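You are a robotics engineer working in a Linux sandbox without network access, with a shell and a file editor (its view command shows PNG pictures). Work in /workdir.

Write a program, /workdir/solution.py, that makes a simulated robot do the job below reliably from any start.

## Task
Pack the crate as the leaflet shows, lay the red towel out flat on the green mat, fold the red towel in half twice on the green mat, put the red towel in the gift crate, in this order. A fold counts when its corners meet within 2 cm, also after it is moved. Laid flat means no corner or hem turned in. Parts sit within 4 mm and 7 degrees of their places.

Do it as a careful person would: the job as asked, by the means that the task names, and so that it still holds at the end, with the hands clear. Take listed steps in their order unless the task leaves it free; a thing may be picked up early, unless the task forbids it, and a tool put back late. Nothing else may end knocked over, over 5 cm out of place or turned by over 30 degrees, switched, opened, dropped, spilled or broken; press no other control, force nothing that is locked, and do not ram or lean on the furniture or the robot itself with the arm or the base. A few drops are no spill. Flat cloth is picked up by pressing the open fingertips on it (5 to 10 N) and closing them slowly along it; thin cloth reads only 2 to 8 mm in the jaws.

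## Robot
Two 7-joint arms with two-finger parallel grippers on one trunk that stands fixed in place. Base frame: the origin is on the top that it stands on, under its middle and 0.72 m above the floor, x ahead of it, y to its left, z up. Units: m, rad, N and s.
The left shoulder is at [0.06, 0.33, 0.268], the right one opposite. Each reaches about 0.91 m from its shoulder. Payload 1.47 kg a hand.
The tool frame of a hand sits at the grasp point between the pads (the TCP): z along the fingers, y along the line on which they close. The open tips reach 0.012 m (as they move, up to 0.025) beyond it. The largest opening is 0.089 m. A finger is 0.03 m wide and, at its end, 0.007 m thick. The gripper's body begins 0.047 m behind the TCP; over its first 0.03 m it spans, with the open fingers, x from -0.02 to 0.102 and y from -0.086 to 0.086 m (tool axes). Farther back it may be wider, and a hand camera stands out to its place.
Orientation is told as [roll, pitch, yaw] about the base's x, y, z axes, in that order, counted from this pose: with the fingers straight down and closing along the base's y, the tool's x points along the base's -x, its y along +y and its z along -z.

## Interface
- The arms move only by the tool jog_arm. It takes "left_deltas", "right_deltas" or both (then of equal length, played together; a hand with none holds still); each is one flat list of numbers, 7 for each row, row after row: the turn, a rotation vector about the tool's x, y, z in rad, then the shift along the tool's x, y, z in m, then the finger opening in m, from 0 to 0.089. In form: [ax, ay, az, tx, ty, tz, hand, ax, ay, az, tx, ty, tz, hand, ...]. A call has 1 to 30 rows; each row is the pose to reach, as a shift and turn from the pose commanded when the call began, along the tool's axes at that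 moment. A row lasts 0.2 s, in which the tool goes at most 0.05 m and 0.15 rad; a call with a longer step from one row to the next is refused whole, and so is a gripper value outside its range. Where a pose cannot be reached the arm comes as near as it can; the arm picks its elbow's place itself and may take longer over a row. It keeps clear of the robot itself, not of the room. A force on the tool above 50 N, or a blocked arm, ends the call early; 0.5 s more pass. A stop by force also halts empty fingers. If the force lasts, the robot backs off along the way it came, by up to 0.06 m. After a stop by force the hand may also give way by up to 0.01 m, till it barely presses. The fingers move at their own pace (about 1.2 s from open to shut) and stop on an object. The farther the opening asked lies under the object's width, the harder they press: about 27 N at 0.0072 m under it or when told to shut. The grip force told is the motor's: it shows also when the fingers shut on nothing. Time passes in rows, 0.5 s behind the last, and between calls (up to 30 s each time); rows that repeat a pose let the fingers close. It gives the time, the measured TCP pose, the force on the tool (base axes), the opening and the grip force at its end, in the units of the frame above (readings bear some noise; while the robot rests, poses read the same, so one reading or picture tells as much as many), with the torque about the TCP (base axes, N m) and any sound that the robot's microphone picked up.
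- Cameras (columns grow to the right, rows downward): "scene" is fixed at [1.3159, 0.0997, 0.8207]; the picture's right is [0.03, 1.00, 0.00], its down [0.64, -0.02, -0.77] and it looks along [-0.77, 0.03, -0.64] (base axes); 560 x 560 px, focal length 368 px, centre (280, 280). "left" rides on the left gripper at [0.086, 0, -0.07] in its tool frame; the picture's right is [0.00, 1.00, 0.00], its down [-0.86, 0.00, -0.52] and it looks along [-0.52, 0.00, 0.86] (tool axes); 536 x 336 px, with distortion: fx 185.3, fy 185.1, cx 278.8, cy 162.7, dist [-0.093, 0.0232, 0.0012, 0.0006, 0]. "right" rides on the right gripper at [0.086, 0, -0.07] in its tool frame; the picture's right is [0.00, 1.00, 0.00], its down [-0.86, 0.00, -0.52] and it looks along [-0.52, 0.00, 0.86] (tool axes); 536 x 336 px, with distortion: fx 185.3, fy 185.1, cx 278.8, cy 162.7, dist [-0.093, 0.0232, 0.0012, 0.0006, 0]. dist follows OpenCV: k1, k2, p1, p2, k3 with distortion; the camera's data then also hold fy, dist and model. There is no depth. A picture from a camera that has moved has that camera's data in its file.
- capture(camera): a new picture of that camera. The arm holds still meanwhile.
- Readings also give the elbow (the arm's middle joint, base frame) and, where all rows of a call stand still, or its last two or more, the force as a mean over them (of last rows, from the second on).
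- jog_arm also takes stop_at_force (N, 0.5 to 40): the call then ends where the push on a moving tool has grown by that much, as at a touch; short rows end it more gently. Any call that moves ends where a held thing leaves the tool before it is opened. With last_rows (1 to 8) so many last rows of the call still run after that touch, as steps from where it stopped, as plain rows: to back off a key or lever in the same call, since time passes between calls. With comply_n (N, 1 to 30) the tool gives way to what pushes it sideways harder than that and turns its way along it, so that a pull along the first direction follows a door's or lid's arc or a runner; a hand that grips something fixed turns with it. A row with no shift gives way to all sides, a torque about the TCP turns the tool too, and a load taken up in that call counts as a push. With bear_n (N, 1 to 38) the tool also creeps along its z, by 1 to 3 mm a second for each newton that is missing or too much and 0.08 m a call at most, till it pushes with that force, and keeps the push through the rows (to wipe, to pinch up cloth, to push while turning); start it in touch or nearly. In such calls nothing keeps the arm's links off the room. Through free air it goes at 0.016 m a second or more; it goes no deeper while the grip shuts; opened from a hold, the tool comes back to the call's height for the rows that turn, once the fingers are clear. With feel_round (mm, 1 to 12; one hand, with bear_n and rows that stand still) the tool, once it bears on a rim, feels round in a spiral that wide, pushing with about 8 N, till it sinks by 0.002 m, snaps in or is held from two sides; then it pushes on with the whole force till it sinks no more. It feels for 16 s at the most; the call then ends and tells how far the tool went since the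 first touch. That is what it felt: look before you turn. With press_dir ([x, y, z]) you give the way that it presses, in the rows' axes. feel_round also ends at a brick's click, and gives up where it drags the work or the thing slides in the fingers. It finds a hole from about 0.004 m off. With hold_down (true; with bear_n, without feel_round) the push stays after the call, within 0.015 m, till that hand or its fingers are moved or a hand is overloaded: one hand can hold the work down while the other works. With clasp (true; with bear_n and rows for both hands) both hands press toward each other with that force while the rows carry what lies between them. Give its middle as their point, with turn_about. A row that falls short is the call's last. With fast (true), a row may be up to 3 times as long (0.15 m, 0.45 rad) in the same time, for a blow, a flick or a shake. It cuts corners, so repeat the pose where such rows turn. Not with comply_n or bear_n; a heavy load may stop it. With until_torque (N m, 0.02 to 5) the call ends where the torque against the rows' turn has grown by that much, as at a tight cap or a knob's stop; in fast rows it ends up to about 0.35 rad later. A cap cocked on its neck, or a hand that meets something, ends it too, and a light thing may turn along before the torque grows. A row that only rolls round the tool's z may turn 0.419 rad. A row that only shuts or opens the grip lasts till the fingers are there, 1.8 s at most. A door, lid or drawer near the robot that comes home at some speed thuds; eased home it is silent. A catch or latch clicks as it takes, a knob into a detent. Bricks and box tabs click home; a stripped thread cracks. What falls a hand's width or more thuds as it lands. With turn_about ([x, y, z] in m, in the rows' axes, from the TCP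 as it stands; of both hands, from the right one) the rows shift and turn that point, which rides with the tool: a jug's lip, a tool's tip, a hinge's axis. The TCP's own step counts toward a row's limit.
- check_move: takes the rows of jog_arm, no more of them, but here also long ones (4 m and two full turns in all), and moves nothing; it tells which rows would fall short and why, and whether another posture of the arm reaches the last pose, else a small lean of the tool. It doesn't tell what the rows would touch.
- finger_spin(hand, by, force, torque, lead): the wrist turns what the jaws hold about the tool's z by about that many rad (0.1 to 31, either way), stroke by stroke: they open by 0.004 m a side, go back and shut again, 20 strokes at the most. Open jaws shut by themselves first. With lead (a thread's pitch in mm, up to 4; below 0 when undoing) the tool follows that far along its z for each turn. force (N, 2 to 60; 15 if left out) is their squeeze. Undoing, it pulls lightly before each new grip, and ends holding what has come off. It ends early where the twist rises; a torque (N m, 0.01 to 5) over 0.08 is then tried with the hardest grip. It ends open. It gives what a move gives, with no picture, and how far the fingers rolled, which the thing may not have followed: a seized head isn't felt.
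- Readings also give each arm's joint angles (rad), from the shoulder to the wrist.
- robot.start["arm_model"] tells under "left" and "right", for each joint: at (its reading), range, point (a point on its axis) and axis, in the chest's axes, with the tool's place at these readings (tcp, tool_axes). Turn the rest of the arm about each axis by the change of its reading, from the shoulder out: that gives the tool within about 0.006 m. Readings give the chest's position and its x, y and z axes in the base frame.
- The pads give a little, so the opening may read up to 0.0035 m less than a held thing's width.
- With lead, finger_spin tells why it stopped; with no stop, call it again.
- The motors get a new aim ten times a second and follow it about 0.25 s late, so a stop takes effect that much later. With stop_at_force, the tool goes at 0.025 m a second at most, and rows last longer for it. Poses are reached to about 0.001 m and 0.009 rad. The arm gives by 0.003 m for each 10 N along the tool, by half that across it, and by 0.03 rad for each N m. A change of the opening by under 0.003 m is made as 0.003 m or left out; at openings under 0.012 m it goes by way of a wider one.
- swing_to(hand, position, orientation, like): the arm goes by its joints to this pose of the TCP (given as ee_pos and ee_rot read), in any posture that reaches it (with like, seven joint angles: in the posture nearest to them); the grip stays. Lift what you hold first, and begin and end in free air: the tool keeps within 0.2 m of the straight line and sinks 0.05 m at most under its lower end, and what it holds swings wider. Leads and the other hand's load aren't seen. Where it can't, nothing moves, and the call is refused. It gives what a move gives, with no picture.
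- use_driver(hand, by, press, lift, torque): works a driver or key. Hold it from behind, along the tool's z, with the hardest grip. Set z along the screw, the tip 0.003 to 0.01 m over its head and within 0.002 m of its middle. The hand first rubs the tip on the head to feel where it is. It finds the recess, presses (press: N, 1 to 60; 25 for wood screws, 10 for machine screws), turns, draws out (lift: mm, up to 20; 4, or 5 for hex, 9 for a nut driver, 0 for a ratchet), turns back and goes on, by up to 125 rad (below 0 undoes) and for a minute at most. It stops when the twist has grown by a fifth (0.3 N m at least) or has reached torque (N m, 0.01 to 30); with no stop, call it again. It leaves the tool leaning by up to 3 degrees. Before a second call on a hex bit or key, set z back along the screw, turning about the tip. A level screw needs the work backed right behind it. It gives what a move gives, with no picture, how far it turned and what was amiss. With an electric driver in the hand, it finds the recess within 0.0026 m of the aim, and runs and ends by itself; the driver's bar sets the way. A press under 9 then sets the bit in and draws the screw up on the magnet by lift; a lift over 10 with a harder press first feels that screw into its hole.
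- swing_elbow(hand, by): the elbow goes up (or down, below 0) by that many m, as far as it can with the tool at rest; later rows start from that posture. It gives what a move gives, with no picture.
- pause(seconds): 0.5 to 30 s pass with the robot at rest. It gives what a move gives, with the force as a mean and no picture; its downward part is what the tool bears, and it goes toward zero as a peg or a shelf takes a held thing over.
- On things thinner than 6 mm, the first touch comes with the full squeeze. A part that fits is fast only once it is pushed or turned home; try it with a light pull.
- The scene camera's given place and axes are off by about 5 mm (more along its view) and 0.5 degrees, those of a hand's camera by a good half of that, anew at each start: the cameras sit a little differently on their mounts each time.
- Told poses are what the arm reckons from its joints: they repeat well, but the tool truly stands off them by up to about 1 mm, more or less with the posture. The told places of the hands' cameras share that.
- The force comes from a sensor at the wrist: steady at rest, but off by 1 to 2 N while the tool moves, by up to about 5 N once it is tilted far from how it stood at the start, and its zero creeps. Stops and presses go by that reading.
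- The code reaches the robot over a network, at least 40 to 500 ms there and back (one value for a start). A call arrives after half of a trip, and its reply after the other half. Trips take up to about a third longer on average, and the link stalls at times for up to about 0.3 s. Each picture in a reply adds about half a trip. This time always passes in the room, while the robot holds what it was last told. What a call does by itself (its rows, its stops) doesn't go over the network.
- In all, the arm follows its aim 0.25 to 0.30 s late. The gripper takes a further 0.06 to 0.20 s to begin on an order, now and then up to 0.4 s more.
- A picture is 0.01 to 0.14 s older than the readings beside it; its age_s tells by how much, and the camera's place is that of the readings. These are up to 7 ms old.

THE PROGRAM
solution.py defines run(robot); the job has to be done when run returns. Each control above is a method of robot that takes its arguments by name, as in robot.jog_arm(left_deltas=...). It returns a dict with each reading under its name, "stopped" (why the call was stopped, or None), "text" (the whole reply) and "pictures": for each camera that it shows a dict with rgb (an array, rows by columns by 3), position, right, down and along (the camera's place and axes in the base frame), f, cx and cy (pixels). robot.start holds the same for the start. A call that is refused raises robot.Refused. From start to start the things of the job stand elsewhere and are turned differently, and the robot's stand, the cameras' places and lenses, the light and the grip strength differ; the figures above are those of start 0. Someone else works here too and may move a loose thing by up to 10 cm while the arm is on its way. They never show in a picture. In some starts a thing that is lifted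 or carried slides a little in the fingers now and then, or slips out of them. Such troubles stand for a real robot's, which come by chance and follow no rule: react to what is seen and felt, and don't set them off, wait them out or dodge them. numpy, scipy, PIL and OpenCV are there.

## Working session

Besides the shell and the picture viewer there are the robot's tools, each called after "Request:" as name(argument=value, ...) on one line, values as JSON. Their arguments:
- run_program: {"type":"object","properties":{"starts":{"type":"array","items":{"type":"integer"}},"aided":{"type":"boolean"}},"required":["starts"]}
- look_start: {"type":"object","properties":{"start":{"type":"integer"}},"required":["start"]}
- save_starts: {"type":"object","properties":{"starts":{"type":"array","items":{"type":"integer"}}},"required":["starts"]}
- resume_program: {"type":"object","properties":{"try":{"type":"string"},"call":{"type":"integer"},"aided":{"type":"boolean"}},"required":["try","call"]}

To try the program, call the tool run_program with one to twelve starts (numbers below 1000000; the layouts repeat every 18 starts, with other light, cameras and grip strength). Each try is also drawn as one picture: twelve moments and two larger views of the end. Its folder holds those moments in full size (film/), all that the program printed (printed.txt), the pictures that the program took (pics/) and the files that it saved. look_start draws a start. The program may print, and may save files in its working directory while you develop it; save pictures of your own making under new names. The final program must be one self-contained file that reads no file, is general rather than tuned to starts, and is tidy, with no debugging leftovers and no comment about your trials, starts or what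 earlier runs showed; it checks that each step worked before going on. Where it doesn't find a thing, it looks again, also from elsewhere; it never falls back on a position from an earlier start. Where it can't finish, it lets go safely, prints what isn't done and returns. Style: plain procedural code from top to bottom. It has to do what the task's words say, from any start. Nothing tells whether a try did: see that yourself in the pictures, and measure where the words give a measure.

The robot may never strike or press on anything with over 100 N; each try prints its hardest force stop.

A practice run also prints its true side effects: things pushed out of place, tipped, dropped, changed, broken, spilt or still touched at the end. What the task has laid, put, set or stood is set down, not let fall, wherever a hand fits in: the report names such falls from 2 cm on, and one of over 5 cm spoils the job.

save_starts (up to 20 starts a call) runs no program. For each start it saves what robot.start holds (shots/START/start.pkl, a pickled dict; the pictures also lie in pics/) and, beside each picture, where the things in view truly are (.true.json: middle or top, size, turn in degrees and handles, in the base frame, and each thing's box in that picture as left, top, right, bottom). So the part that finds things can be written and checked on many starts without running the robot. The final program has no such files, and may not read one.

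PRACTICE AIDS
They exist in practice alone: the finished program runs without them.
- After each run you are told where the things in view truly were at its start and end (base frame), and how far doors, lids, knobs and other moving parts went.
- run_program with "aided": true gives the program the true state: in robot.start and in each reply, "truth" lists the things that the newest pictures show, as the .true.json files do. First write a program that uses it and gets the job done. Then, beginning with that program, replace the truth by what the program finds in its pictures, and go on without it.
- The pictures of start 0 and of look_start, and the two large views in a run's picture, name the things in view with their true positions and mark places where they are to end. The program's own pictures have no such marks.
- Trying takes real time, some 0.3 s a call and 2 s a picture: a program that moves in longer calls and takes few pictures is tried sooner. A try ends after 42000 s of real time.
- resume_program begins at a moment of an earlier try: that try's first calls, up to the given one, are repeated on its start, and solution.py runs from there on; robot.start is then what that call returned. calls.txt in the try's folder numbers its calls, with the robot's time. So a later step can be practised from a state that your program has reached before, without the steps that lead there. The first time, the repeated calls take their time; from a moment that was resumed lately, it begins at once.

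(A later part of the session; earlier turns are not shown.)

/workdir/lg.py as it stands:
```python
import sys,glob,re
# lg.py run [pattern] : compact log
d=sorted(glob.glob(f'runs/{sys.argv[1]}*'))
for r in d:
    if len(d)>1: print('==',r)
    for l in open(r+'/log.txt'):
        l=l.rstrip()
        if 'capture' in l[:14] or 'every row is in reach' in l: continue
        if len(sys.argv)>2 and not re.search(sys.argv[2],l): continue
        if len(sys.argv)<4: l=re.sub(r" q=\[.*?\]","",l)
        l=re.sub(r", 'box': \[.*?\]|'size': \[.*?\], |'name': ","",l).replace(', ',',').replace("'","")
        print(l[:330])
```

```bash
cd /workdir; ls; wc -l src/*.py; cat tl.sh; for s in 1 3; do echo "=== $s"; ./tl.sh 074_start$s 220 | grep -v "force on the tool ch\|# crate\|# mat"; done
```

```text
bak
crop.py
dev
lg.py
mont.py
multi.py
pics
runs
shots
show.py
solution.py
src
start0
tl.sh
tw.sh
v.sh
viz
  262 src/a_motion.py
  206 src/b_vision.py
  130 src/c_things.py
  283 src/d_pack.py
  558 src/e_towel.py
   78 src/f_fold.py
 1517 total
#!/bin/bash
# notes and alarms only
python lg.py $1 '^#|short by|leant|left the|slip|\[the|stopped' | sed -E 's/ r=\[[^]]*\]//; s/ T=\[[^]]*\]//; s/; the commanded pose.*//; s/approached as far as the arm can//' | cut -c1-${2:-200}
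=== 1
# map ((-6,73,1) (129,42,1) (-54,40,44) (-112,74,1),0.22,0.061)
# map ((-6,73,1) (129,42,1) (-54,40,44) (-112,74,1),0.22,0.061)
# gathered left (-91,74,2) 0.0031 12.4
# lowest (-170,71,434) 0.43529023416952767 ((-201,35,642) (-163,69,428) (-166,-64,526) (-174,14,890),0.14,0.893)
# taut 0.4405600436911826 ((13,112,238) (-280,-55,344) (-121,30,256) (-17,252,359),0.35,0.378)
# laid ((17,68,1) (-127,-211,-2) (-85,-45,1) (128,88,17),0.29,0.041)
# map ((17,68,1) (-99,-170,1) (-74,-44,1) (171,171,19),0.32,0.04)
# map ((17,68,1) (-99,-170,1) (-74,-44,1) (171,171,19),0.32,0.04)
90 jog_a t=213.7 (5) l n=15 p=[0.2471,0.1993,0.0227] F=[-4.0,1.1,7.9] w=0.0652 g=3.6 {bear_n: 6.5} [stopped in row 5 (left hand): the held thing left the tool
# gathered left (-88,-150,2) 0.0025 27.5
# lowest (-232,21,416) 0.45800727892687476 ((-158,49,493) (-156,15,879) (-172,-47,645) (-220,33,409),0.12,0.882)
113 jog_a t=266.0 (9) l n=1 p=[0.4795,0.5729,0.3827] F=[-0.1,-0.1,-0.3] w=0.0025 g=27.8  [stopped in row 1 (right hand): the held thing left the tool
# TROUBLE the towel could not be carried on ((203,480,176) (3,269,371) (130,404,208) (193,395,89),0.2,0.374)
# map ((-54,232,-19) (196,33,19) (-31,-16,1) (-96,246,-107),0.36,0.04)
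# map ((-54,232,-19) (196,33,19) (-31,-16,1) (-96,246,-107),0.36,0.04)
# gathered left (-19,1,2) 0.0031 27.9
# lowest (-239,1,460) 0.3622839959448865 ((-239,0,457) (-163,100,638) (-179,11,806) (-208,88,521),0.09,0.844)
# taut 0.4461875977667476 ((-291,-81,361) (-112,198,168) (7,276,348) (-233,21,263),0.2,0.38)
# laid ((-136,-234,19) (-84,145,5) (149,111,4) (-158,-84,2),0.47,0.035)
# map ((-132,-239,13) (-84,145,4) (154,113,1) (-158,-85,2),0.49,0.032)
# map ((-132,-239,13) (-84,145,4) (154,113,1) (-158,-85,2),0.49,0.032)
# gathered left (-128,-213,2) 0.0036 27.7
# lowest (-186,-69,454) 0.42411338658538594 ((-133,27,868) (-132,-28,504) (-184,-74,452) (-182,60,755),0.11,0.878)
# taut 0.4035672003591804 ((-21,242,395) (-158,59,166) (-281,-78,370) (-14,195,300),0.17,0.398)
# laid ((119,75,52) (-159,29,1) (-136,-230,29) (75,96,1),0.42,0.055)
# map ((192,115,1) (-156,33,1) (-74,-228,9) (75,96,1),0.49,0.038)
# map ((192,115,1) (-156,33,1) (-74,-228,9) (75,96,1),0.49,0.038)
# gathered left (-137,22,2) 0.0025 21.7
# lowest (-136,65,408) 0.46041320031015076 ((-148,-4,496) (-168,13,876) (-243,28,621) (-135,63,401),0.14,0.879)
# taut 0.4469479809726889 ((-170,80,166) (-2,267,362) (-150,136,370) (-286,-75,358),0.28,0.385)
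# laid ((-172,30,1) (142,101,17) (1,-31,9) (-132,-228,15),0.57,0.043)
# map ((-164,35,1) (148,117,34) (10,-37,9) (-88,-222,0),0.64,0.037)
# row 10 0 (-131,-33,2) (86,51,2)
# gathered left (86,51,2) 0.0011 27.9
# gathered right (-131,-33,2) 0.0025 27.7
# TROUBLE the towel does not hang from both hands ((-209,6,288) (-12,144,223) (-37,127,257) (-209,2,145),0.24,0.351)
# FAILED Trouble(the towel could not be laid flat) [(run,6),(lay_out,1447)]
=== 3
# map ((-26,84,2) (56,6,1) (-92,44,48) (-170,107,1),0.22,0.061)
# map ((-26,84,2) (56,6,1) (-92,44,48) (-170,107,1),0.22,0.061)
# gathered left (-151,107,2) 0.0028 12.0
# lowest (-192,-96,479) 0.4067796784712879 ((-174,55,652) (-173,8,413) (-158,-27,505) (-182,18,883),0.12,0.886)
# TROUBLE the hanging corner was missed ((-174,55,652) (-173,8,413) (-158,-27,505) (-182,18,883),0.12,0.886)
# map ((-48,14,30) (-131,57,12) (-97,40,14) (184,100,27),0.3,0.059)
# map ((-48,14,30) (-131,57,12) (-97,40,14) (184,100,27),0.3,0.059)
# gathered left (-121,73,2) 0.004 28.0
# lowest (-150,57,444) 0.3051230115441836 ((-137,-24,568) (-156,24,735) (-229,-38,549) (-132,65,428),0.12,0.787)
# taut 0.3815994243942039 ((-222,91,281) (-31,233,376) (-200,63,267) (-302,-90,360),0.2,0.408)
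# laid ((-117,-28,12) (111,70,32) (-114,-50,2) (-148,-243,19),0.3,0.059)
# map ((-118,-26,4) (105,48,1) (-113,-51,2) (-124,-252,-1),0.4,0.033)
# map ((-118,-26,4) (105,48,1) (-113,-51,2) (-124,-252,-1),0.4,0.033)
# gathered left (84,57,2) 0.0036 11.4
# lowest (-211,-11,400) 0.3527542730894396 ((-136,32,515) (-159,16,732) (-204,-2,550) (-209,-8,397),0.12,0.782)
# taut 0.39687220526981726 ((-184,66,224) (-19,248,373) (-70,176,161) (-278,-63,381),0.22,0.406)
# laid ((-144,11,5) (124,83,28) (-54,162,1) (-122,-214,36),0.47,0.06)
# map ((-144,11,5) (132,79,1) (-54,162,1) (-95,-224,1),0.5,0.035)
# row 10 1 (-126,-14,2) (100,39,2)
# gathered left (100,39,2) 0.0024 28.7
# gathered right (-126,-14,2) 0.0024 27.6
# taut 0.2578188590050199 ((-200,-4,324) (54,168,267) (77,117,75) (-229,3,122),0.13,0.357)
# laid ((-80,-149,11) (153,89,1) (-25,191,2) (-230,-11,3),0.67,0.04)
# map ((-82,-136,23) (149,91,1) (-27,191,2) (-230,-11,3),0.67,0.037)
# spread (-32,18,0) [0.2412 0.3093] 0.957 [0.017  0.0028 0.0255 0.0269]
# spread (-32,18,0) [0.2412 0.3093] 0.957 [0.017  0.0028 0.0255 0.0269]
# row 10 -1 (-87,-121,2) (73,36,2)
207 jog_a t=384.3 (5) l n=1 p=[0.2632,0.4444,0.0339] F=[0.1,0.4,0.3] w=0.0116 g=0.1  [stopped in row 1 (left hand): the held thing left the tool
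# gathered left (73,36,2) 0.002 28.1
# gathered right (-87,-121,2) 0.0004 27.8
# TROUBLE the right hand did not get hold of the towel ((-95,-127,15) (153,86,1) (-21,180,1) (-230,-9,3),0.63,0.037)
# map ((-18,-52,1) (170,160,2) (6,138,2) (-148,21,3),0.45,0.052)
# row 8 1 (-118,14,2) (8,146,2)
# gathered left (8,146,2) 0.0032 16.9
# gathered right (-118,14,2) 0.0024 27.9
# taut 0.19308864522796115 ((-210,5,119) (10,154,75) (-116,109,219) (-201,-1,321),0.14,0.359)
# laid ((-227,-1,3) (-40,162,16) (-45,27,5) (-69,-133,2),0.54,0.062)
# FAILED Trouble(the towel could not be laid flat) [(run,6),(lay_out,1447)]
```

```bash
cd /workdir; cat src/e_towel.py
```

```text
# ---------------------------------------------------------------- seeing the towel

TOWEL = np.array([0.395, 0.275])
ROW_LENGTH = 14      # flowers in a row; the rows run along the long hems
PITCH, ROW_SPACING = TOWEL / (ROW_LENGTH, 9)
MAP_CELL = 0.002


def way(u, v):
    """A level vector: u along the mat toward the robot's left, v across it away from the robot."""
    return u * along(state["mat"][2]) + v * along(state["mat"][2] - np.pi / 2)


def on_mat(u, v, z=0.0):
    return at_height(state["mat"], MAT_TOP + z) + way(u, v)


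def disc(radius):
    return cv2.getStructuringElement(cv2.MORPH_ELLIPSE, (2 * radius + 1,) * 2)


def largest_part(mask):
    parts, count = ndimage.label(mask)
    return parts == 1 + np.argmax(np.bincount(parts.ravel(), minlength=2)[1:])


def cloth_on(picture, points):
    """Which points of a grid with 2 mm between them the towel covers, its white flowers included."""
    hue, saturation, value = np.moveaxis(picture["hsv"], -1, 0)
    red = coloured(picture, "red") & picture["free"]
    pale = (saturation < 0.45) & (value > 0.55) & ~coloured(picture, "green") & picture["free"]
    red, pale = np.moveaxis(sample(np.dstack([red, pale]), project(picture, points)) > 0.5, -1, 0)
    red = cv2.morphologyEx(red.astype(np.uint8), cv2.MORPH_OPEN, disc(1))
    parts, count = ndimage.label(pale)
    flowers = pale & (np.bincount(parts.ravel()) < 200)[parts]
    cloth = cv2.morphologyEx(red | flowers, cv2.MORPH_CLOSE, disc(3))
    return ndimage.binary_fill_holes(largest_part(cloth & cv2.dilate(red, disc(7))))


def towel_map(aside=0.0):
    """A grid on the table, the towel's part of it and the picture, taken by the left hand from above."""
    centre = on_mat(0, 0.02)
    eye = at_height(centre, 0.36) + way(aside, 0)
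    make_room("left", eye)
    travel("left", *viewpoint(eye, heading(way(0, -1)), 0.2), 0.2, OPEN)
    cells, picture = grid(centre, 0.4, MAP_CELL) + (MAT_TOP + 0.002) * UP, look("left")
    cloth = cloth_on(picture, cells)
    if cloth.sum() * MAP_CELL ** 2 < 0.005:
        raise Trouble("the towel is not in sight")
    note("map", corners())
    return cells, cloth, picture


def flowers_on(cells, cloth, picture):
    rgb = sample(picture["rgb"], project(picture, cells))
    pale = rgb[..., 1] / (rgb[..., 0] + 10)
    low, high = np.percentile(pale[cloth], [25, 97])
    pale = np.clip((pale - low) / (high - low), 0, 1) * cloth
    blobs = ndimage.gaussian_filter(pale, 2.0) - ndimage.gaussian_filter(pale, 4.0)
    tops = (blobs == ndimage.maximum_filter(blobs, footprint=disc(5))) & (blobs > 0.12)
    weights = np.maximum(blobs, 0)[..., None] ** 2
    sums = cv2.filter2D(np.dstack([cells * weights, weights]), -1, disc(3) * 1.0)[tops]
    return sums[:, :3] / sums[:, 3:]


def flower_rows(flowers):
    """The unbroken pieces of the pattern's rows, each from right to left.

    A row is told from a slanting line of flowers where the cloth lies smooth, and followed on from there.
    """
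    gaps = flowers[None] - flowers[:, None]
    apart = np.linalg.norm(gaps, axis=-1)
    slanting = np.abs(apart - np.hypot(PITCH / 2, ROW_SPACING)) < 0.0022
    sure = (np.abs(apart - PITCH) < 0.0018) & (slanting @ slanting)
    rows = set()
    for pair in zip(*np.nonzero(np.triu(sure))):
        row = list(pair)
        for _ in range(2):
            while len(row) < ROW_LENGTH:
                ahead = unit(gaps[row[-min(3, len(row))], row[-1]])
                misses = np.linalg.norm(gaps[row[-1]] - (PITCH - 0.002) * ahead, axis=1)
                if misses.min() > 0.0065:
                    break
                row.append(np.argmin(misses))
            row.reverse()
        if sure[row[1:], row[:-1]].sum() > 2:
            rows.add(tuple(row if gaps[row[0], row[-1]] @ way(1, 0.5) > 0 else row[::-1]))
    return [flowers[list(row)] for row in sorted(rows)]


def hem_side(row, flowers):
    """1 if no row lies beside this one on its far side, -1 if none does on its near side, else 0."""
    across = np.cross(np.diff(row, axis=0), UP) * ROW_SPACING / PITCH
    far, near = (np.linalg.norm(((row[1:] + row[:-1]) / 2 + side * across)[:, None] - flowers, axis=-1)
                 .min(1) < 0.007 for side in (1, -1))
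    return int(far.mean() < 0.25) or -int(near.mean() < 0.25)


def peaks(cells, cloth):
    """The sharp points of the towel's outline, each with the way into the cloth and its angle."""
    filled = cv2.filter2D(cloth * 1.0, -1, disc(13) / disc(13).sum())
    filled[~cloth] = 1
    sharp = (filled < 0.42) & (filled == ndimage.minimum_filter(filled, 21))
    found = []
    for tip, share in zip(cells[sharp], filled[sharp]):
        near = cells[cloth & (np.linalg.norm(cells - tip, axis=-1) < 0.04)]
        found.append((tip, unit(near.mean(0) - tip), 2 * np.pi * (share - 0.04)))
    return found


def height_at(place, pictures):
    """The height at which both pictures show the same pattern, for what the first shows at a place."""
    eye = camera(pictures[0])[0]
    heights = np.arange(0, 0.08, 0.003)
    patch = (grid(place, 0.018, MAP_CELL) + place[2] * UP).reshape(-1, 3)
    patches = eye + (1 - heights / eye[2])[:, None, None] * (patch - eye)
    reds = [sample(cv2.GaussianBlur(coloured(picture, "red") * 1.0, (0, 0), 1.0), project(picture, patches))
            for picture in pictures]
    return heights[np.argmin(((reds[0] - reds[1]) ** 2).sum(1))]


def frame_of(cells, cloth):
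    """The middle of the least rectangle round the towel, its axes (near u and v) and its sides."""
    middle, sides, angle = cv2.minAreaRect(cells[cloth][:, :2].astype(np.float32))
    yaw = state["mat"][2] + wrap(np.radians(angle) - state["mat"][2], np.pi / 2)
    axes = np.array([along(yaw), along(yaw - np.pi / 2)])
    spread = cells[cloth] @ axes.T
    low, high = np.percentile(spread, [1.5, 98.5], axis=0)
    return at_height((low + high) / 2 @ axes, MAT_TOP), axes, (high - low) / 0.97


# ---------------------------------------------------------------- taking hold of it

PRESS = 6.5
RIDGE = 0.013           # how far the fingers close while they press
TIP_DEPTH = 0.018       # of a pinch across a corner, from its tip
NO_LEAN = np.zeros(3)


def tip_length(width):
    """How far the fingertips reach beyond the grasp point at an opening."""
    return np.interp(width, [0.015, 0.03, 0.045, 0.06, 0.075, OPEN], [0.025, 0.0247, 0.0235, 0.0212, 0.0172, 0.012])


def reaching(hand, place, facing, lean=NO_LEAN, level=False):
    """Fingers down with the camera on the side of facing, tipped by lean and as the reach asks.

    With level, the reach does not lift one fingertip above the other.
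    """
    out = facing if level else unit(at_height(place - shoulder(hand), 0))
    for more in sorted(np.arange(-1.3, 1.31, 0.05), key=lambda more: abs(more - 0.01)):
        axes = tool_axes(heading(-facing), lean + more * out)
        body = min((place + axes @ [x, y, -0.047])[2] for x, y in ((0, 0.086), (0, -0.086), (0.102, 0)))
        if 0.22 < wrist_reach(hand, place, axes) < (0.71 if level else 0.66) and body > 0.015:
            return axes
    raise Trouble(f"the {hand} hand cannot reach the towel")


def can_pinch(hand, place):
    return 0.17 < norm((place - shoulder(hand))[:2]) < 0.705


def make_room(hand, place):
    """Sends the other hand away if it is idle and near a place that this one is to go to."""
    other = HANDS[hand == "left"]
    if not holds_cloth(other) and norm((aim(other)[0] - place)[:2]) < 0.27:
        back_off(other)
        park(other)


def approach(hand, place, axes, width):
    """Goes to a pose low over the mat; from far off, by way of the place past the leaflet."""
    make_room(hand, place)
    if hand == "right" and norm((aim(hand)[0] - on_mat(0, 0))[:2]) > 0.45:
        stand_by(hand)
    travel(hand, place, axes, 0.12, width)


def shut_on_cloth(hand):
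    """Fingers that meet a thick fold stop too soon; a second bite holds it firmly."""
    set_fingers(hand, 0.0)
    if grip_force(hand) < 18:
        set_fingers(hand, opening(hand) + 0.005)
        set_fingers(hand, 0.0)


def gather(hand, middle, facing, span, end=0.0, lean=NO_LEAN, drift=NO_LEAN, above=0.045):
    """Presses the open fingertips on the cloth to both sides of middle and closes them slowly to end.

    With drift, the way from one finger to the other, that other finger stays in place.
    """
    if not can_pinch(hand, middle):
        raise Trouble(f"the {hand} hand cannot reach the towel")
    axes = reaching(hand, at_height(middle, 0.03), facing, lean, level=True)

    def row(width, z):
        tips = at_height(middle + (span - width) / 2 * drift, z)
        return tips - tip_length(width) * axes[:, 2], axes, width

    approach(hand, *row(span, above))
    descend(hand, tip_length(span) + 0.015, 3.0) or descend(hand, tip_length(span) - 0.008, 3.0, step=0.0015)
    widths = np.r_[[span] * 3, np.linspace(span, max(end, RIDGE), int(span / 0.006))[1:], max(end, RIDGE)]
    for _ in range(2):
        z = (aim(hand)[0] + tip_length(opening(hand)) * axes[:, 2])[2]
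        play({hand: [row(width, z) for width in widths]}, bear_n=PRESS)
        widths = widths[widths < opening(hand) - 0.004]
        if "left the tool" not in (state["now"]["stopped"] or "") or not len(widths):
            break
    rise(hand, aim(hand)[0][2] + 0.0065)     # the table's drag would hold the fingers back
    if not end:
        shut_on_cloth(hand)
    rise(hand, aim(hand)[0][2] + 0.01)
    note("gathered", hand, mm(middle), opening(hand), grip_force(hand))


def holds_cloth(hand):
    return state["asked"][hand] == 0 and opening(hand) > 0.0004


def pinch(hand, middle, facing, span, **options):
    gather(hand, middle, facing, span, **options)
    if not holds_cloth(hand):
        raise Trouble(f"the {hand} hand did not get hold of the towel")


def carry(goals, step=0.03):
    """Moves hands that hold the towel together, in straight lines, to their (place, axes)."""
    count = max(len(line(aim(hand), goal, step)) for hand, goal in goals.items())
    stopped = play({hand: line(aim(hand), goal, count=count) for hand, goal in goals.items()})
    if stopped or not all(map(holds_cloth, goals)):
        raise Trouble("the towel could not be carried on")
    for hand in goals:
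        raise_elbow(hand)


def hold_out(right, direction, length, step=0.03):
    """Carries the towel till the right hand is at right and the left one that far from it."""
    direction = unit(direction)
    left = right + length * direction
    carry({"right": (right, reaching("right", right, direction)),
           "left": (left, reaching("left", left, state["facing"] * direction))}, step)


def tighten(longest):
    """Draws the hands apart till the towel pulls at them; gives the length of cloth between them."""
    right, direction = aim("right")[0], unit(aim("left")[0] - aim("right")[0])
    slack = (force("right") - force("left")) @ direction / 2
    for length in np.arange(norm(aim("left")[0] - right) + 0.008, longest, 0.008):
        carry({"left": (right + length * direction, aim("left")[1])})
        if (force("right") - force("left")) @ direction / 2 > slack + 1.0:
            note("taut", length, corners())
            return length - 0.01
    raise Trouble("the towel does not hang from both hands")


def let_go(hands=HANDS, width=0.04):
    play({hand: [(*aim(hand), width)] for hand in hands})
    play({hand: line(aim(hand), (aim(hand)[0] - 0.07 * aim(hand)[1][:, 2], aim(hand)[1]), count=3)
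          for hand in hands})


def back_off(hand):
    """Takes a hand that leans toward its own base outward, to where it can stand upright."""
    place, axes = aim(hand)
    out = at_height(place - shoulder(hand), 0)
    if norm(out) < 0.26:
        move(hand, at_height(shoulder(hand) + 0.26 * unit(out), max(place[2], 0.12)))


def put_down():
    """Lays whatever the hands still hold of the towel on the mat, and takes the right arm out of the way."""
    holding = [hand for hand in HANDS if holds_cloth(hand)]
    if len(holding) == 2:
        middle = (aim("left")[0] + aim("right")[0]) / 2
        play({hand: line(aim(hand), (aim(hand)[0] + on_mat(-0.05, -0.02, 0.08) - middle, aim(hand)[1]))
              for hand in HANDS}, stop_at_force=15.0)
    for hand in HANDS[::-1]:
        if holding != [hand] and opening(hand) < 0.03:
            let_go([hand])
    if holding != ["right"]:
        rise("right", 0.2)
        park("right")
    if holding != ["left"]:
        back_off("left")
    if len(holding) == 1:
        drag_out(holding[0])
    if holding == ["right"]:
        stand_by("right")


def drag_out(hand):
    """Trails the towel down along the mat with one hand, so that its lowest corner comes to lie free."""
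    start, end = (on_mat(-0.14, 0.04), on_mat(0.17, 0.08)) if hand == "left" else (on_mat(0, 0.04), on_mat(-0.12, -0.16))
    facing = way(0, 1) if hand == "left" else way(1, 0)
    make_room(hand, start)
    for place in (at_height(start, max(0.25, aim(hand)[0][2] / 2)), at_height(start, 0.2), at_height(end, 0.07)):
        travel(hand, place, reaching(hand, place, facing), 0.0)
    let_go([hand], 0.06)


# ---------------------------------------------------------------- laying it flat

ROUNDS = 6
HANGING_END = 0.44   # the height at which the right hand takes the end of the hanging towel


def pointing(hand):
    """The way that a hand points when it holds the towel in the air."""
    return heading(state["hanging"] - shoulder(hand)) - (1.0 if hand == "left" else 0.0)


def level_hand(hand, lean=1.4):
    return tool_axes(pointing(hand) + np.pi, lean * along(pointing(hand)))


def hanging_tips(picture, top):
    """The towel's points that seem to hang farthest from top, taken to lie in the upright plane under it."""
    eye = camera(picture)[0]
    across = np.cross(UP, unit(at_height(top - eye, 0)))
    plane = (top + np.arange(-0.2, 0.2, MAP_CELL)[:, None] * across
             - np.arange(0, 0.65, MAP_CELL)[:, None, None] * UP)
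    cloth = cloth_on(picture, plane)
    if cloth.sum() < 200 or plane[cloth][:, 2].max() < eye[2] - 0.05:
        return []
    farthest = plane[cloth][np.argmax(np.linalg.norm(plane[cloth] - top, axis=1))]
    return [farthest] + [tip for tip, *_ in peaks(plane, cloth) if norm(tip - top) > norm(farthest - top) - 0.05]


def matched_point(pictures, seen):
    """Moves a point along the last picture's line of sight to where all show the same pattern round it."""
    eye = camera(pictures[-1])[0]
    offsets = grid((0, 0), 0.04, MAP_CELL).reshape(-1, 3)
    patch = seen + offsets[:, :1] * np.cross(UP, unit(seen - eye)) + offsets[:, 1:2] * UP
    scales = np.arange(0.45, 1.55, 0.01)
    patches = eye + scales[:, None, None] * (patch - eye)
    reds = [sample(cv2.GaussianBlur(coloured(picture, "red") * 1.0, (0, 0), 2.5), project(picture, patches))
            for picture in pictures]
    weights = np.exp(-(offsets ** 2).sum(1) / (2 * 0.016 ** 2))
    unlike = sum((red - reds[-1]) ** 2 @ weights for red in reds[:-1])
    return eye + scales[np.argmin(unlike)] * (seen - eye)


def lowest_corner():
    """Lowers the hanging towel till its end is in front of the right hand, and finds that corner."""
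    ahead, aside = along(pointing("right")), along(pointing("right") + np.pi / 2)
    view = at_height(state["hanging"], HANGING_END) - 0.17 * ahead
    travel("right", view, level_hand("right"), 0.0, OPEN)
    for _ in range(4):
        tips = hanging_tips(look("right"), pose("left")[0])
        down = min(tips[0][2] - HANGING_END if tips else 0.12, aim("left")[0][2] - HANGING_END - 0.2)
        if down < 0.025:
            break
        carry({"left": (aim("left")[0] - down * UP, aim("left")[1])}, step=0.015)
    top, pictures = pose("left")[0], []
    for side in (-0.05, 0.05, 0.0):
        move("right", view + side * aside)
        pictures.append(look("right"))
    tips = hanging_tips(pictures[-1], top)
    if not tips:
        raise Trouble("the towel does not hang from the hand")
    return max((matched_point(pictures, tip) for tip in tips), key=lambda tip: norm(tip - top))


def take_lowest():
    """Takes the lowest corner of the towel that the left hand holds up; gives the length between."""
    tip = lowest_corner()
    length = norm(pose("left")[0] - tip)
    note("lowest", mm(tip), length, corners())
    if length < 0.28:
        raise Trouble("the towel hangs in a bunch")
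    grip = tip + 0.012 * UP
    lean = np.interp(grip[2], [0.33, 0.41, 0.5], [1.1, 1.4, 1.6])     # keeps the wrist above the leaflet
    move("right", grip - 0.09 * along(pointing("right")), level_hand("right", lean))
    move("right", grip, step=0.02)
    shut_on_cloth("right")
    if not holds_cloth("right"):
        raise Trouble("the hanging corner was missed")
    return length


def take_free_corner(cells, cloth, picture):
    """The left hand takes the point of the outline that is most like a corner lying alone on the mat."""
    pictures = [picture, towel_map(0.09)[2]]

    def doubt(peak):
        tip, inward, angle = peak
        return (height_at(tip + 0.012 * inward, pictures) + 0.02 * abs(angle - np.pi / 2)
                - 0.1 * norm(tip - cells[cloth].mean(0)) + 0.002 * state["chance"].normal())

    tips = [peak for peak in peaks(cells, cloth) if can_pinch("left", peak[0] + TIP_DEPTH * peak[1])]
    if not tips:
        raise Trouble("no corner of the towel is in reach")
    tip, inward, _ = min(tips, key=doubt)
    pinch("left", tip + TIP_DEPTH * inward, inward * np.sign(inward @ (tip - shoulder("left"))), 0.075, above=0.08)


def lay_down(right, direction, length, drag):
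    """Drags the towel down toward the robot, over that way, till the right hand is at right; lets go."""
    back = np.cross(unit(direction), UP)
    for far, z, step in ((drag, drag + 0.1, 0.03), (drag, drag, 0.02), (0.05, 0.065, 0.02), (0.0, 0.038, 0.01)):
        hold_out(at_height(right + far * back, z), direction, length, step)
    note("laid", corners())
    let_go(width=0.05)
    back_off("left")
    stand_by("right")


def stretch_out(view):
    """Lifts the towel by a corner, takes the one that then hangs lowest, and lays it down between the two."""
    take_free_corner(*view)
    travel("left", at_height(state["hanging"], 0.87), level_hand("left", 1.55), 0.5)
    state["now"] = state["robot"].pause(seconds=2.0)
    length = take_lowest() - 0.02
    state["facing"], direction = -1, way(0.64, 0.77)
    hold_out(on_mat(-0.28, -0.07, 0.38), direction, length)
    length = tighten(min(length + 0.15, norm(TOWEL) + 0.02)) - 0.01
    lay_down(on_mat(-0.125, -0.22), direction, length, 0.22)


def row_grips(row, side):
    """Where the right and the left hand take a row: just inside its ends, and clear of a hem beside it."""
    inward = unit(row[2] - row[0]), unit(row[-3] - row[-1])
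    return [end + 0.008 * toward - 0.013 * side * sign * np.cross(toward, UP)
            for end, toward, sign in zip(row[[0, -1]], inward, (1, -1))]


def can_take(right, left):
    """Whether both hands reach their places without the right one coming under the left arm."""
    arm = at_height(left - shoulder("left"), 0)
    out = at_height(right - shoulder("left"), 0)
    clear = norm(out - np.clip(out @ arm / (arm @ arm), 0, 1) * arm) > 0.15 and np.cross(out, arm)[2] > 0
    roomy = norm(left - right) > 0.27 or norm(arm) > 0.22
    return clear and roomy and can_pinch("right", right) and can_pinch("left", left)


def best_row(flowers):
    """The longest piece of a row that the hands can take, with its hem's side; a hem counts for more."""
    pieces = [(row[first:last], side) for row in flower_rows(flowers) for side in [hem_side(row, flowers)]
              for first in range(len(row)) for last in range(first + 8, len(row) + 1)]
    pieces = [piece for piece in pieces if can_take(*row_grips(*piece))]
    return max(pieces, default=([], 0), key=lambda piece: len(piece[0]) + 1.5 * abs(piece[1])
               + 5 * piece[0].mean(0) @ way(-0.4, 0.9))


def lay_by_row(row, side):
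    """Hangs the towel up by a row of flowers and lays it down again, with more of it open than before.

    Held by a whole hem, it goes to its place on the mat; else to where both hands reach its far hem.
    """
    right, left = row_grips(row, side)
    length = (len(row) - 1) * PITCH - 0.028
    state["facing"] = -1 if length > 0.27 else 1       # hands close together leave no room for both cameras
    note("row", len(row), side, mm(right), mm(left))
    pinch("left", left, state["facing"] * unit(row[-1] - row[-3]), 0.046)
    pinch("right", right, unit(row[2] - row[0]), 0.046)
    carry({hand: (at_height(aim(hand)[0], 0.2), aim(hand)[1]) for hand in HANDS})
    share = np.interp(length, [0.17, 0.34], [0, 1])    # a short row goes down aslant, past the left arm's foot
    direction = along(state["mat"][2] - 0.87 + 0.42 * share)
    hold_out(on_mat(-0.19, -0.02, 0.36), unit(left - right) + 2 * direction, length)
    length = tighten(length + 0.06)
    if len(row) == ROW_LENGTH and side > 0:
        lay_down(on_mat(-0.012 - length / 2, -0.058), way(1, 0.02), length, 0.25)
    else:
        lay_down(on_mat(-0.05 - 0.04 * share, -0.14 - 0.05 * share), direction, length, 0.25)


def draw_nearer(cells, cloth, corner):
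    """The right hand drags the towel toward itself till a far corner comes within its reach."""
    inner = cells[cv2.erode(cloth.astype(np.uint8), disc(14)) > 0]
    inner = inner[np.linalg.norm((inner - shoulder("right"))[:, :2], axis=1) < 0.7]
    if not len(inner):
        raise Trouble("the right hand cannot reach the towel")
    place = inner[np.argmin(np.linalg.norm(inner - corner, axis=1))]
    note("nearer", mm(place), mm(corner))
    pinch("right", place, way(1, 0), 0.045)
    out = at_height(corner - shoulder("right"), 0)
    goal = at_height(place - (norm(out) - 0.68) * unit(out), 0.04)
    carry({"right": (goal, reaching("right", goal, way(1, 0)))}, step=0.015)
    let_go(["right"])
    stand_by("right")


def smooth_corner(hand, corner, inward, facing):
    """Strokes a corner's tip outward with the shut fingers and pats it down."""
    axes = reaching(hand, at_height(corner, 0.03), facing)
    lowest = 0.007 * abs(axes[2, 1]) + 0.015 * abs(axes[2, 0])

    def above(depth, gap):
        return at_height(corner + depth * inward, MAT_TOP + lowest + gap) - tip_length(0) * axes[:, 2]

    approach(hand, above(0.13, 0.06), axes, 0.0)
    move(hand, above(0.11, 0.005), step=0.015)
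    move(hand, above(0.008, 0.004), step=0.01)
    descend(hand, above(0, -0.008)[2], 3.0, step=0.001)
    move(hand, aim(hand)[0] - 0.06 * axes[:, 2])
    note("smoothed", hand, mm(corner), corners())


def smooth_near_corners(cells, cloth):
    middle, axes, _ = frame_of(cells, cloth)
    far = np.percentile(cells[cloth] @ axes[1], 98.5) + 0.004
    for hand, side in (("left", 1), ("right", -1)):
        corner = middle + side * (TOWEL[0] / 2 - 0.008) * axes[0] + (far - TOWEL[1] - middle @ axes[1]) * axes[1]
        inward = unit(axes[1] - 0.3 * side * axes[0])
        while norm((corner - shoulder(hand))[:2]) < 0.09:
            corner = corner + 0.002 * inward
        smooth_corner(hand, corner, inward, axes[1])
        back_off(hand)
    stand_by("right")


def corner_gaps(cells, cloth):
    """How much is missing from each corner of the towel's outline: near left, near right, far left, far right."""
    middle, axes, sides = frame_of(cells, cloth)
    gaps = []
    for signs in np.array([[1, -1], [-1, -1], [1, 1], [-1, 1]]):
        out = signs * ((cells[cloth] - middle) @ axes.T) - sides / 2
        out = out[(out > -0.06).all(1)]
        gaps.append((out.max(0).sum() - out.sum(1).max()) / 2 ** 0.5 if len(out) else 1.0)
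    return np.array(gaps)


def spread_out(cells, cloth, short):
    """Whether the towel lies on the mat as a rectangle that lacks no more than short of its length and width."""
    middle, _, sides = frame_of(cells, cloth)
    full = cloth.sum() * MAP_CELL ** 2 / sides.prod()
    if full > 0.9: note("spread", mm(middle), sides, round(full, 3), corner_gaps(cells, cloth))
    return (sides > TOWEL - short).all() and full > 0.96 and norm(middle - on_mat(0, 0.02)) < 0.045


def lay_out():
    """Goes on spreading the towel till it lies flat; gives its map."""
    smoothed, longest, idle = 0, 0, 0
    for _ in range(ROUNDS):
        try:
            view = cells, cloth, _ = towel_map()
            if spread_out(cells, cloth, 0.009) and corner_gaps(cells, cloth).max() < 0.009:
                return cells, cloth
            if spread_out(cells, cloth, np.array([0.02, 0.07])) and smoothed < 2:
                smoothed += 1
                smooth_near_corners(cells, cloth)
                continue
            smoothed, flowers = 0, flowers_on(*view)
            row, side = best_row(flowers)
            hems = [hem for hem in flower_rows(flowers) if len(hem) == ROW_LENGTH and hem_side(hem, flowers) > 0]
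            longest, idle = max(longest, len(row)), 0 if len(row) > longest else idle + 1
            if hems and not can_pinch("right", row_grips(hems[0], 1)[0]):
                draw_nearer(cells, cloth, hems[0][0])
            elif len(row) and idle < 5:
                lay_by_row(row, side)
            else:
                longest, idle = 0, 0
                stretch_out(view)
        except Trouble as trouble:
            print("Once more:", trouble)
            note("TROUBLE", trouble, corners())
            put_down()
    raise Trouble("the towel could not be laid flat")
```

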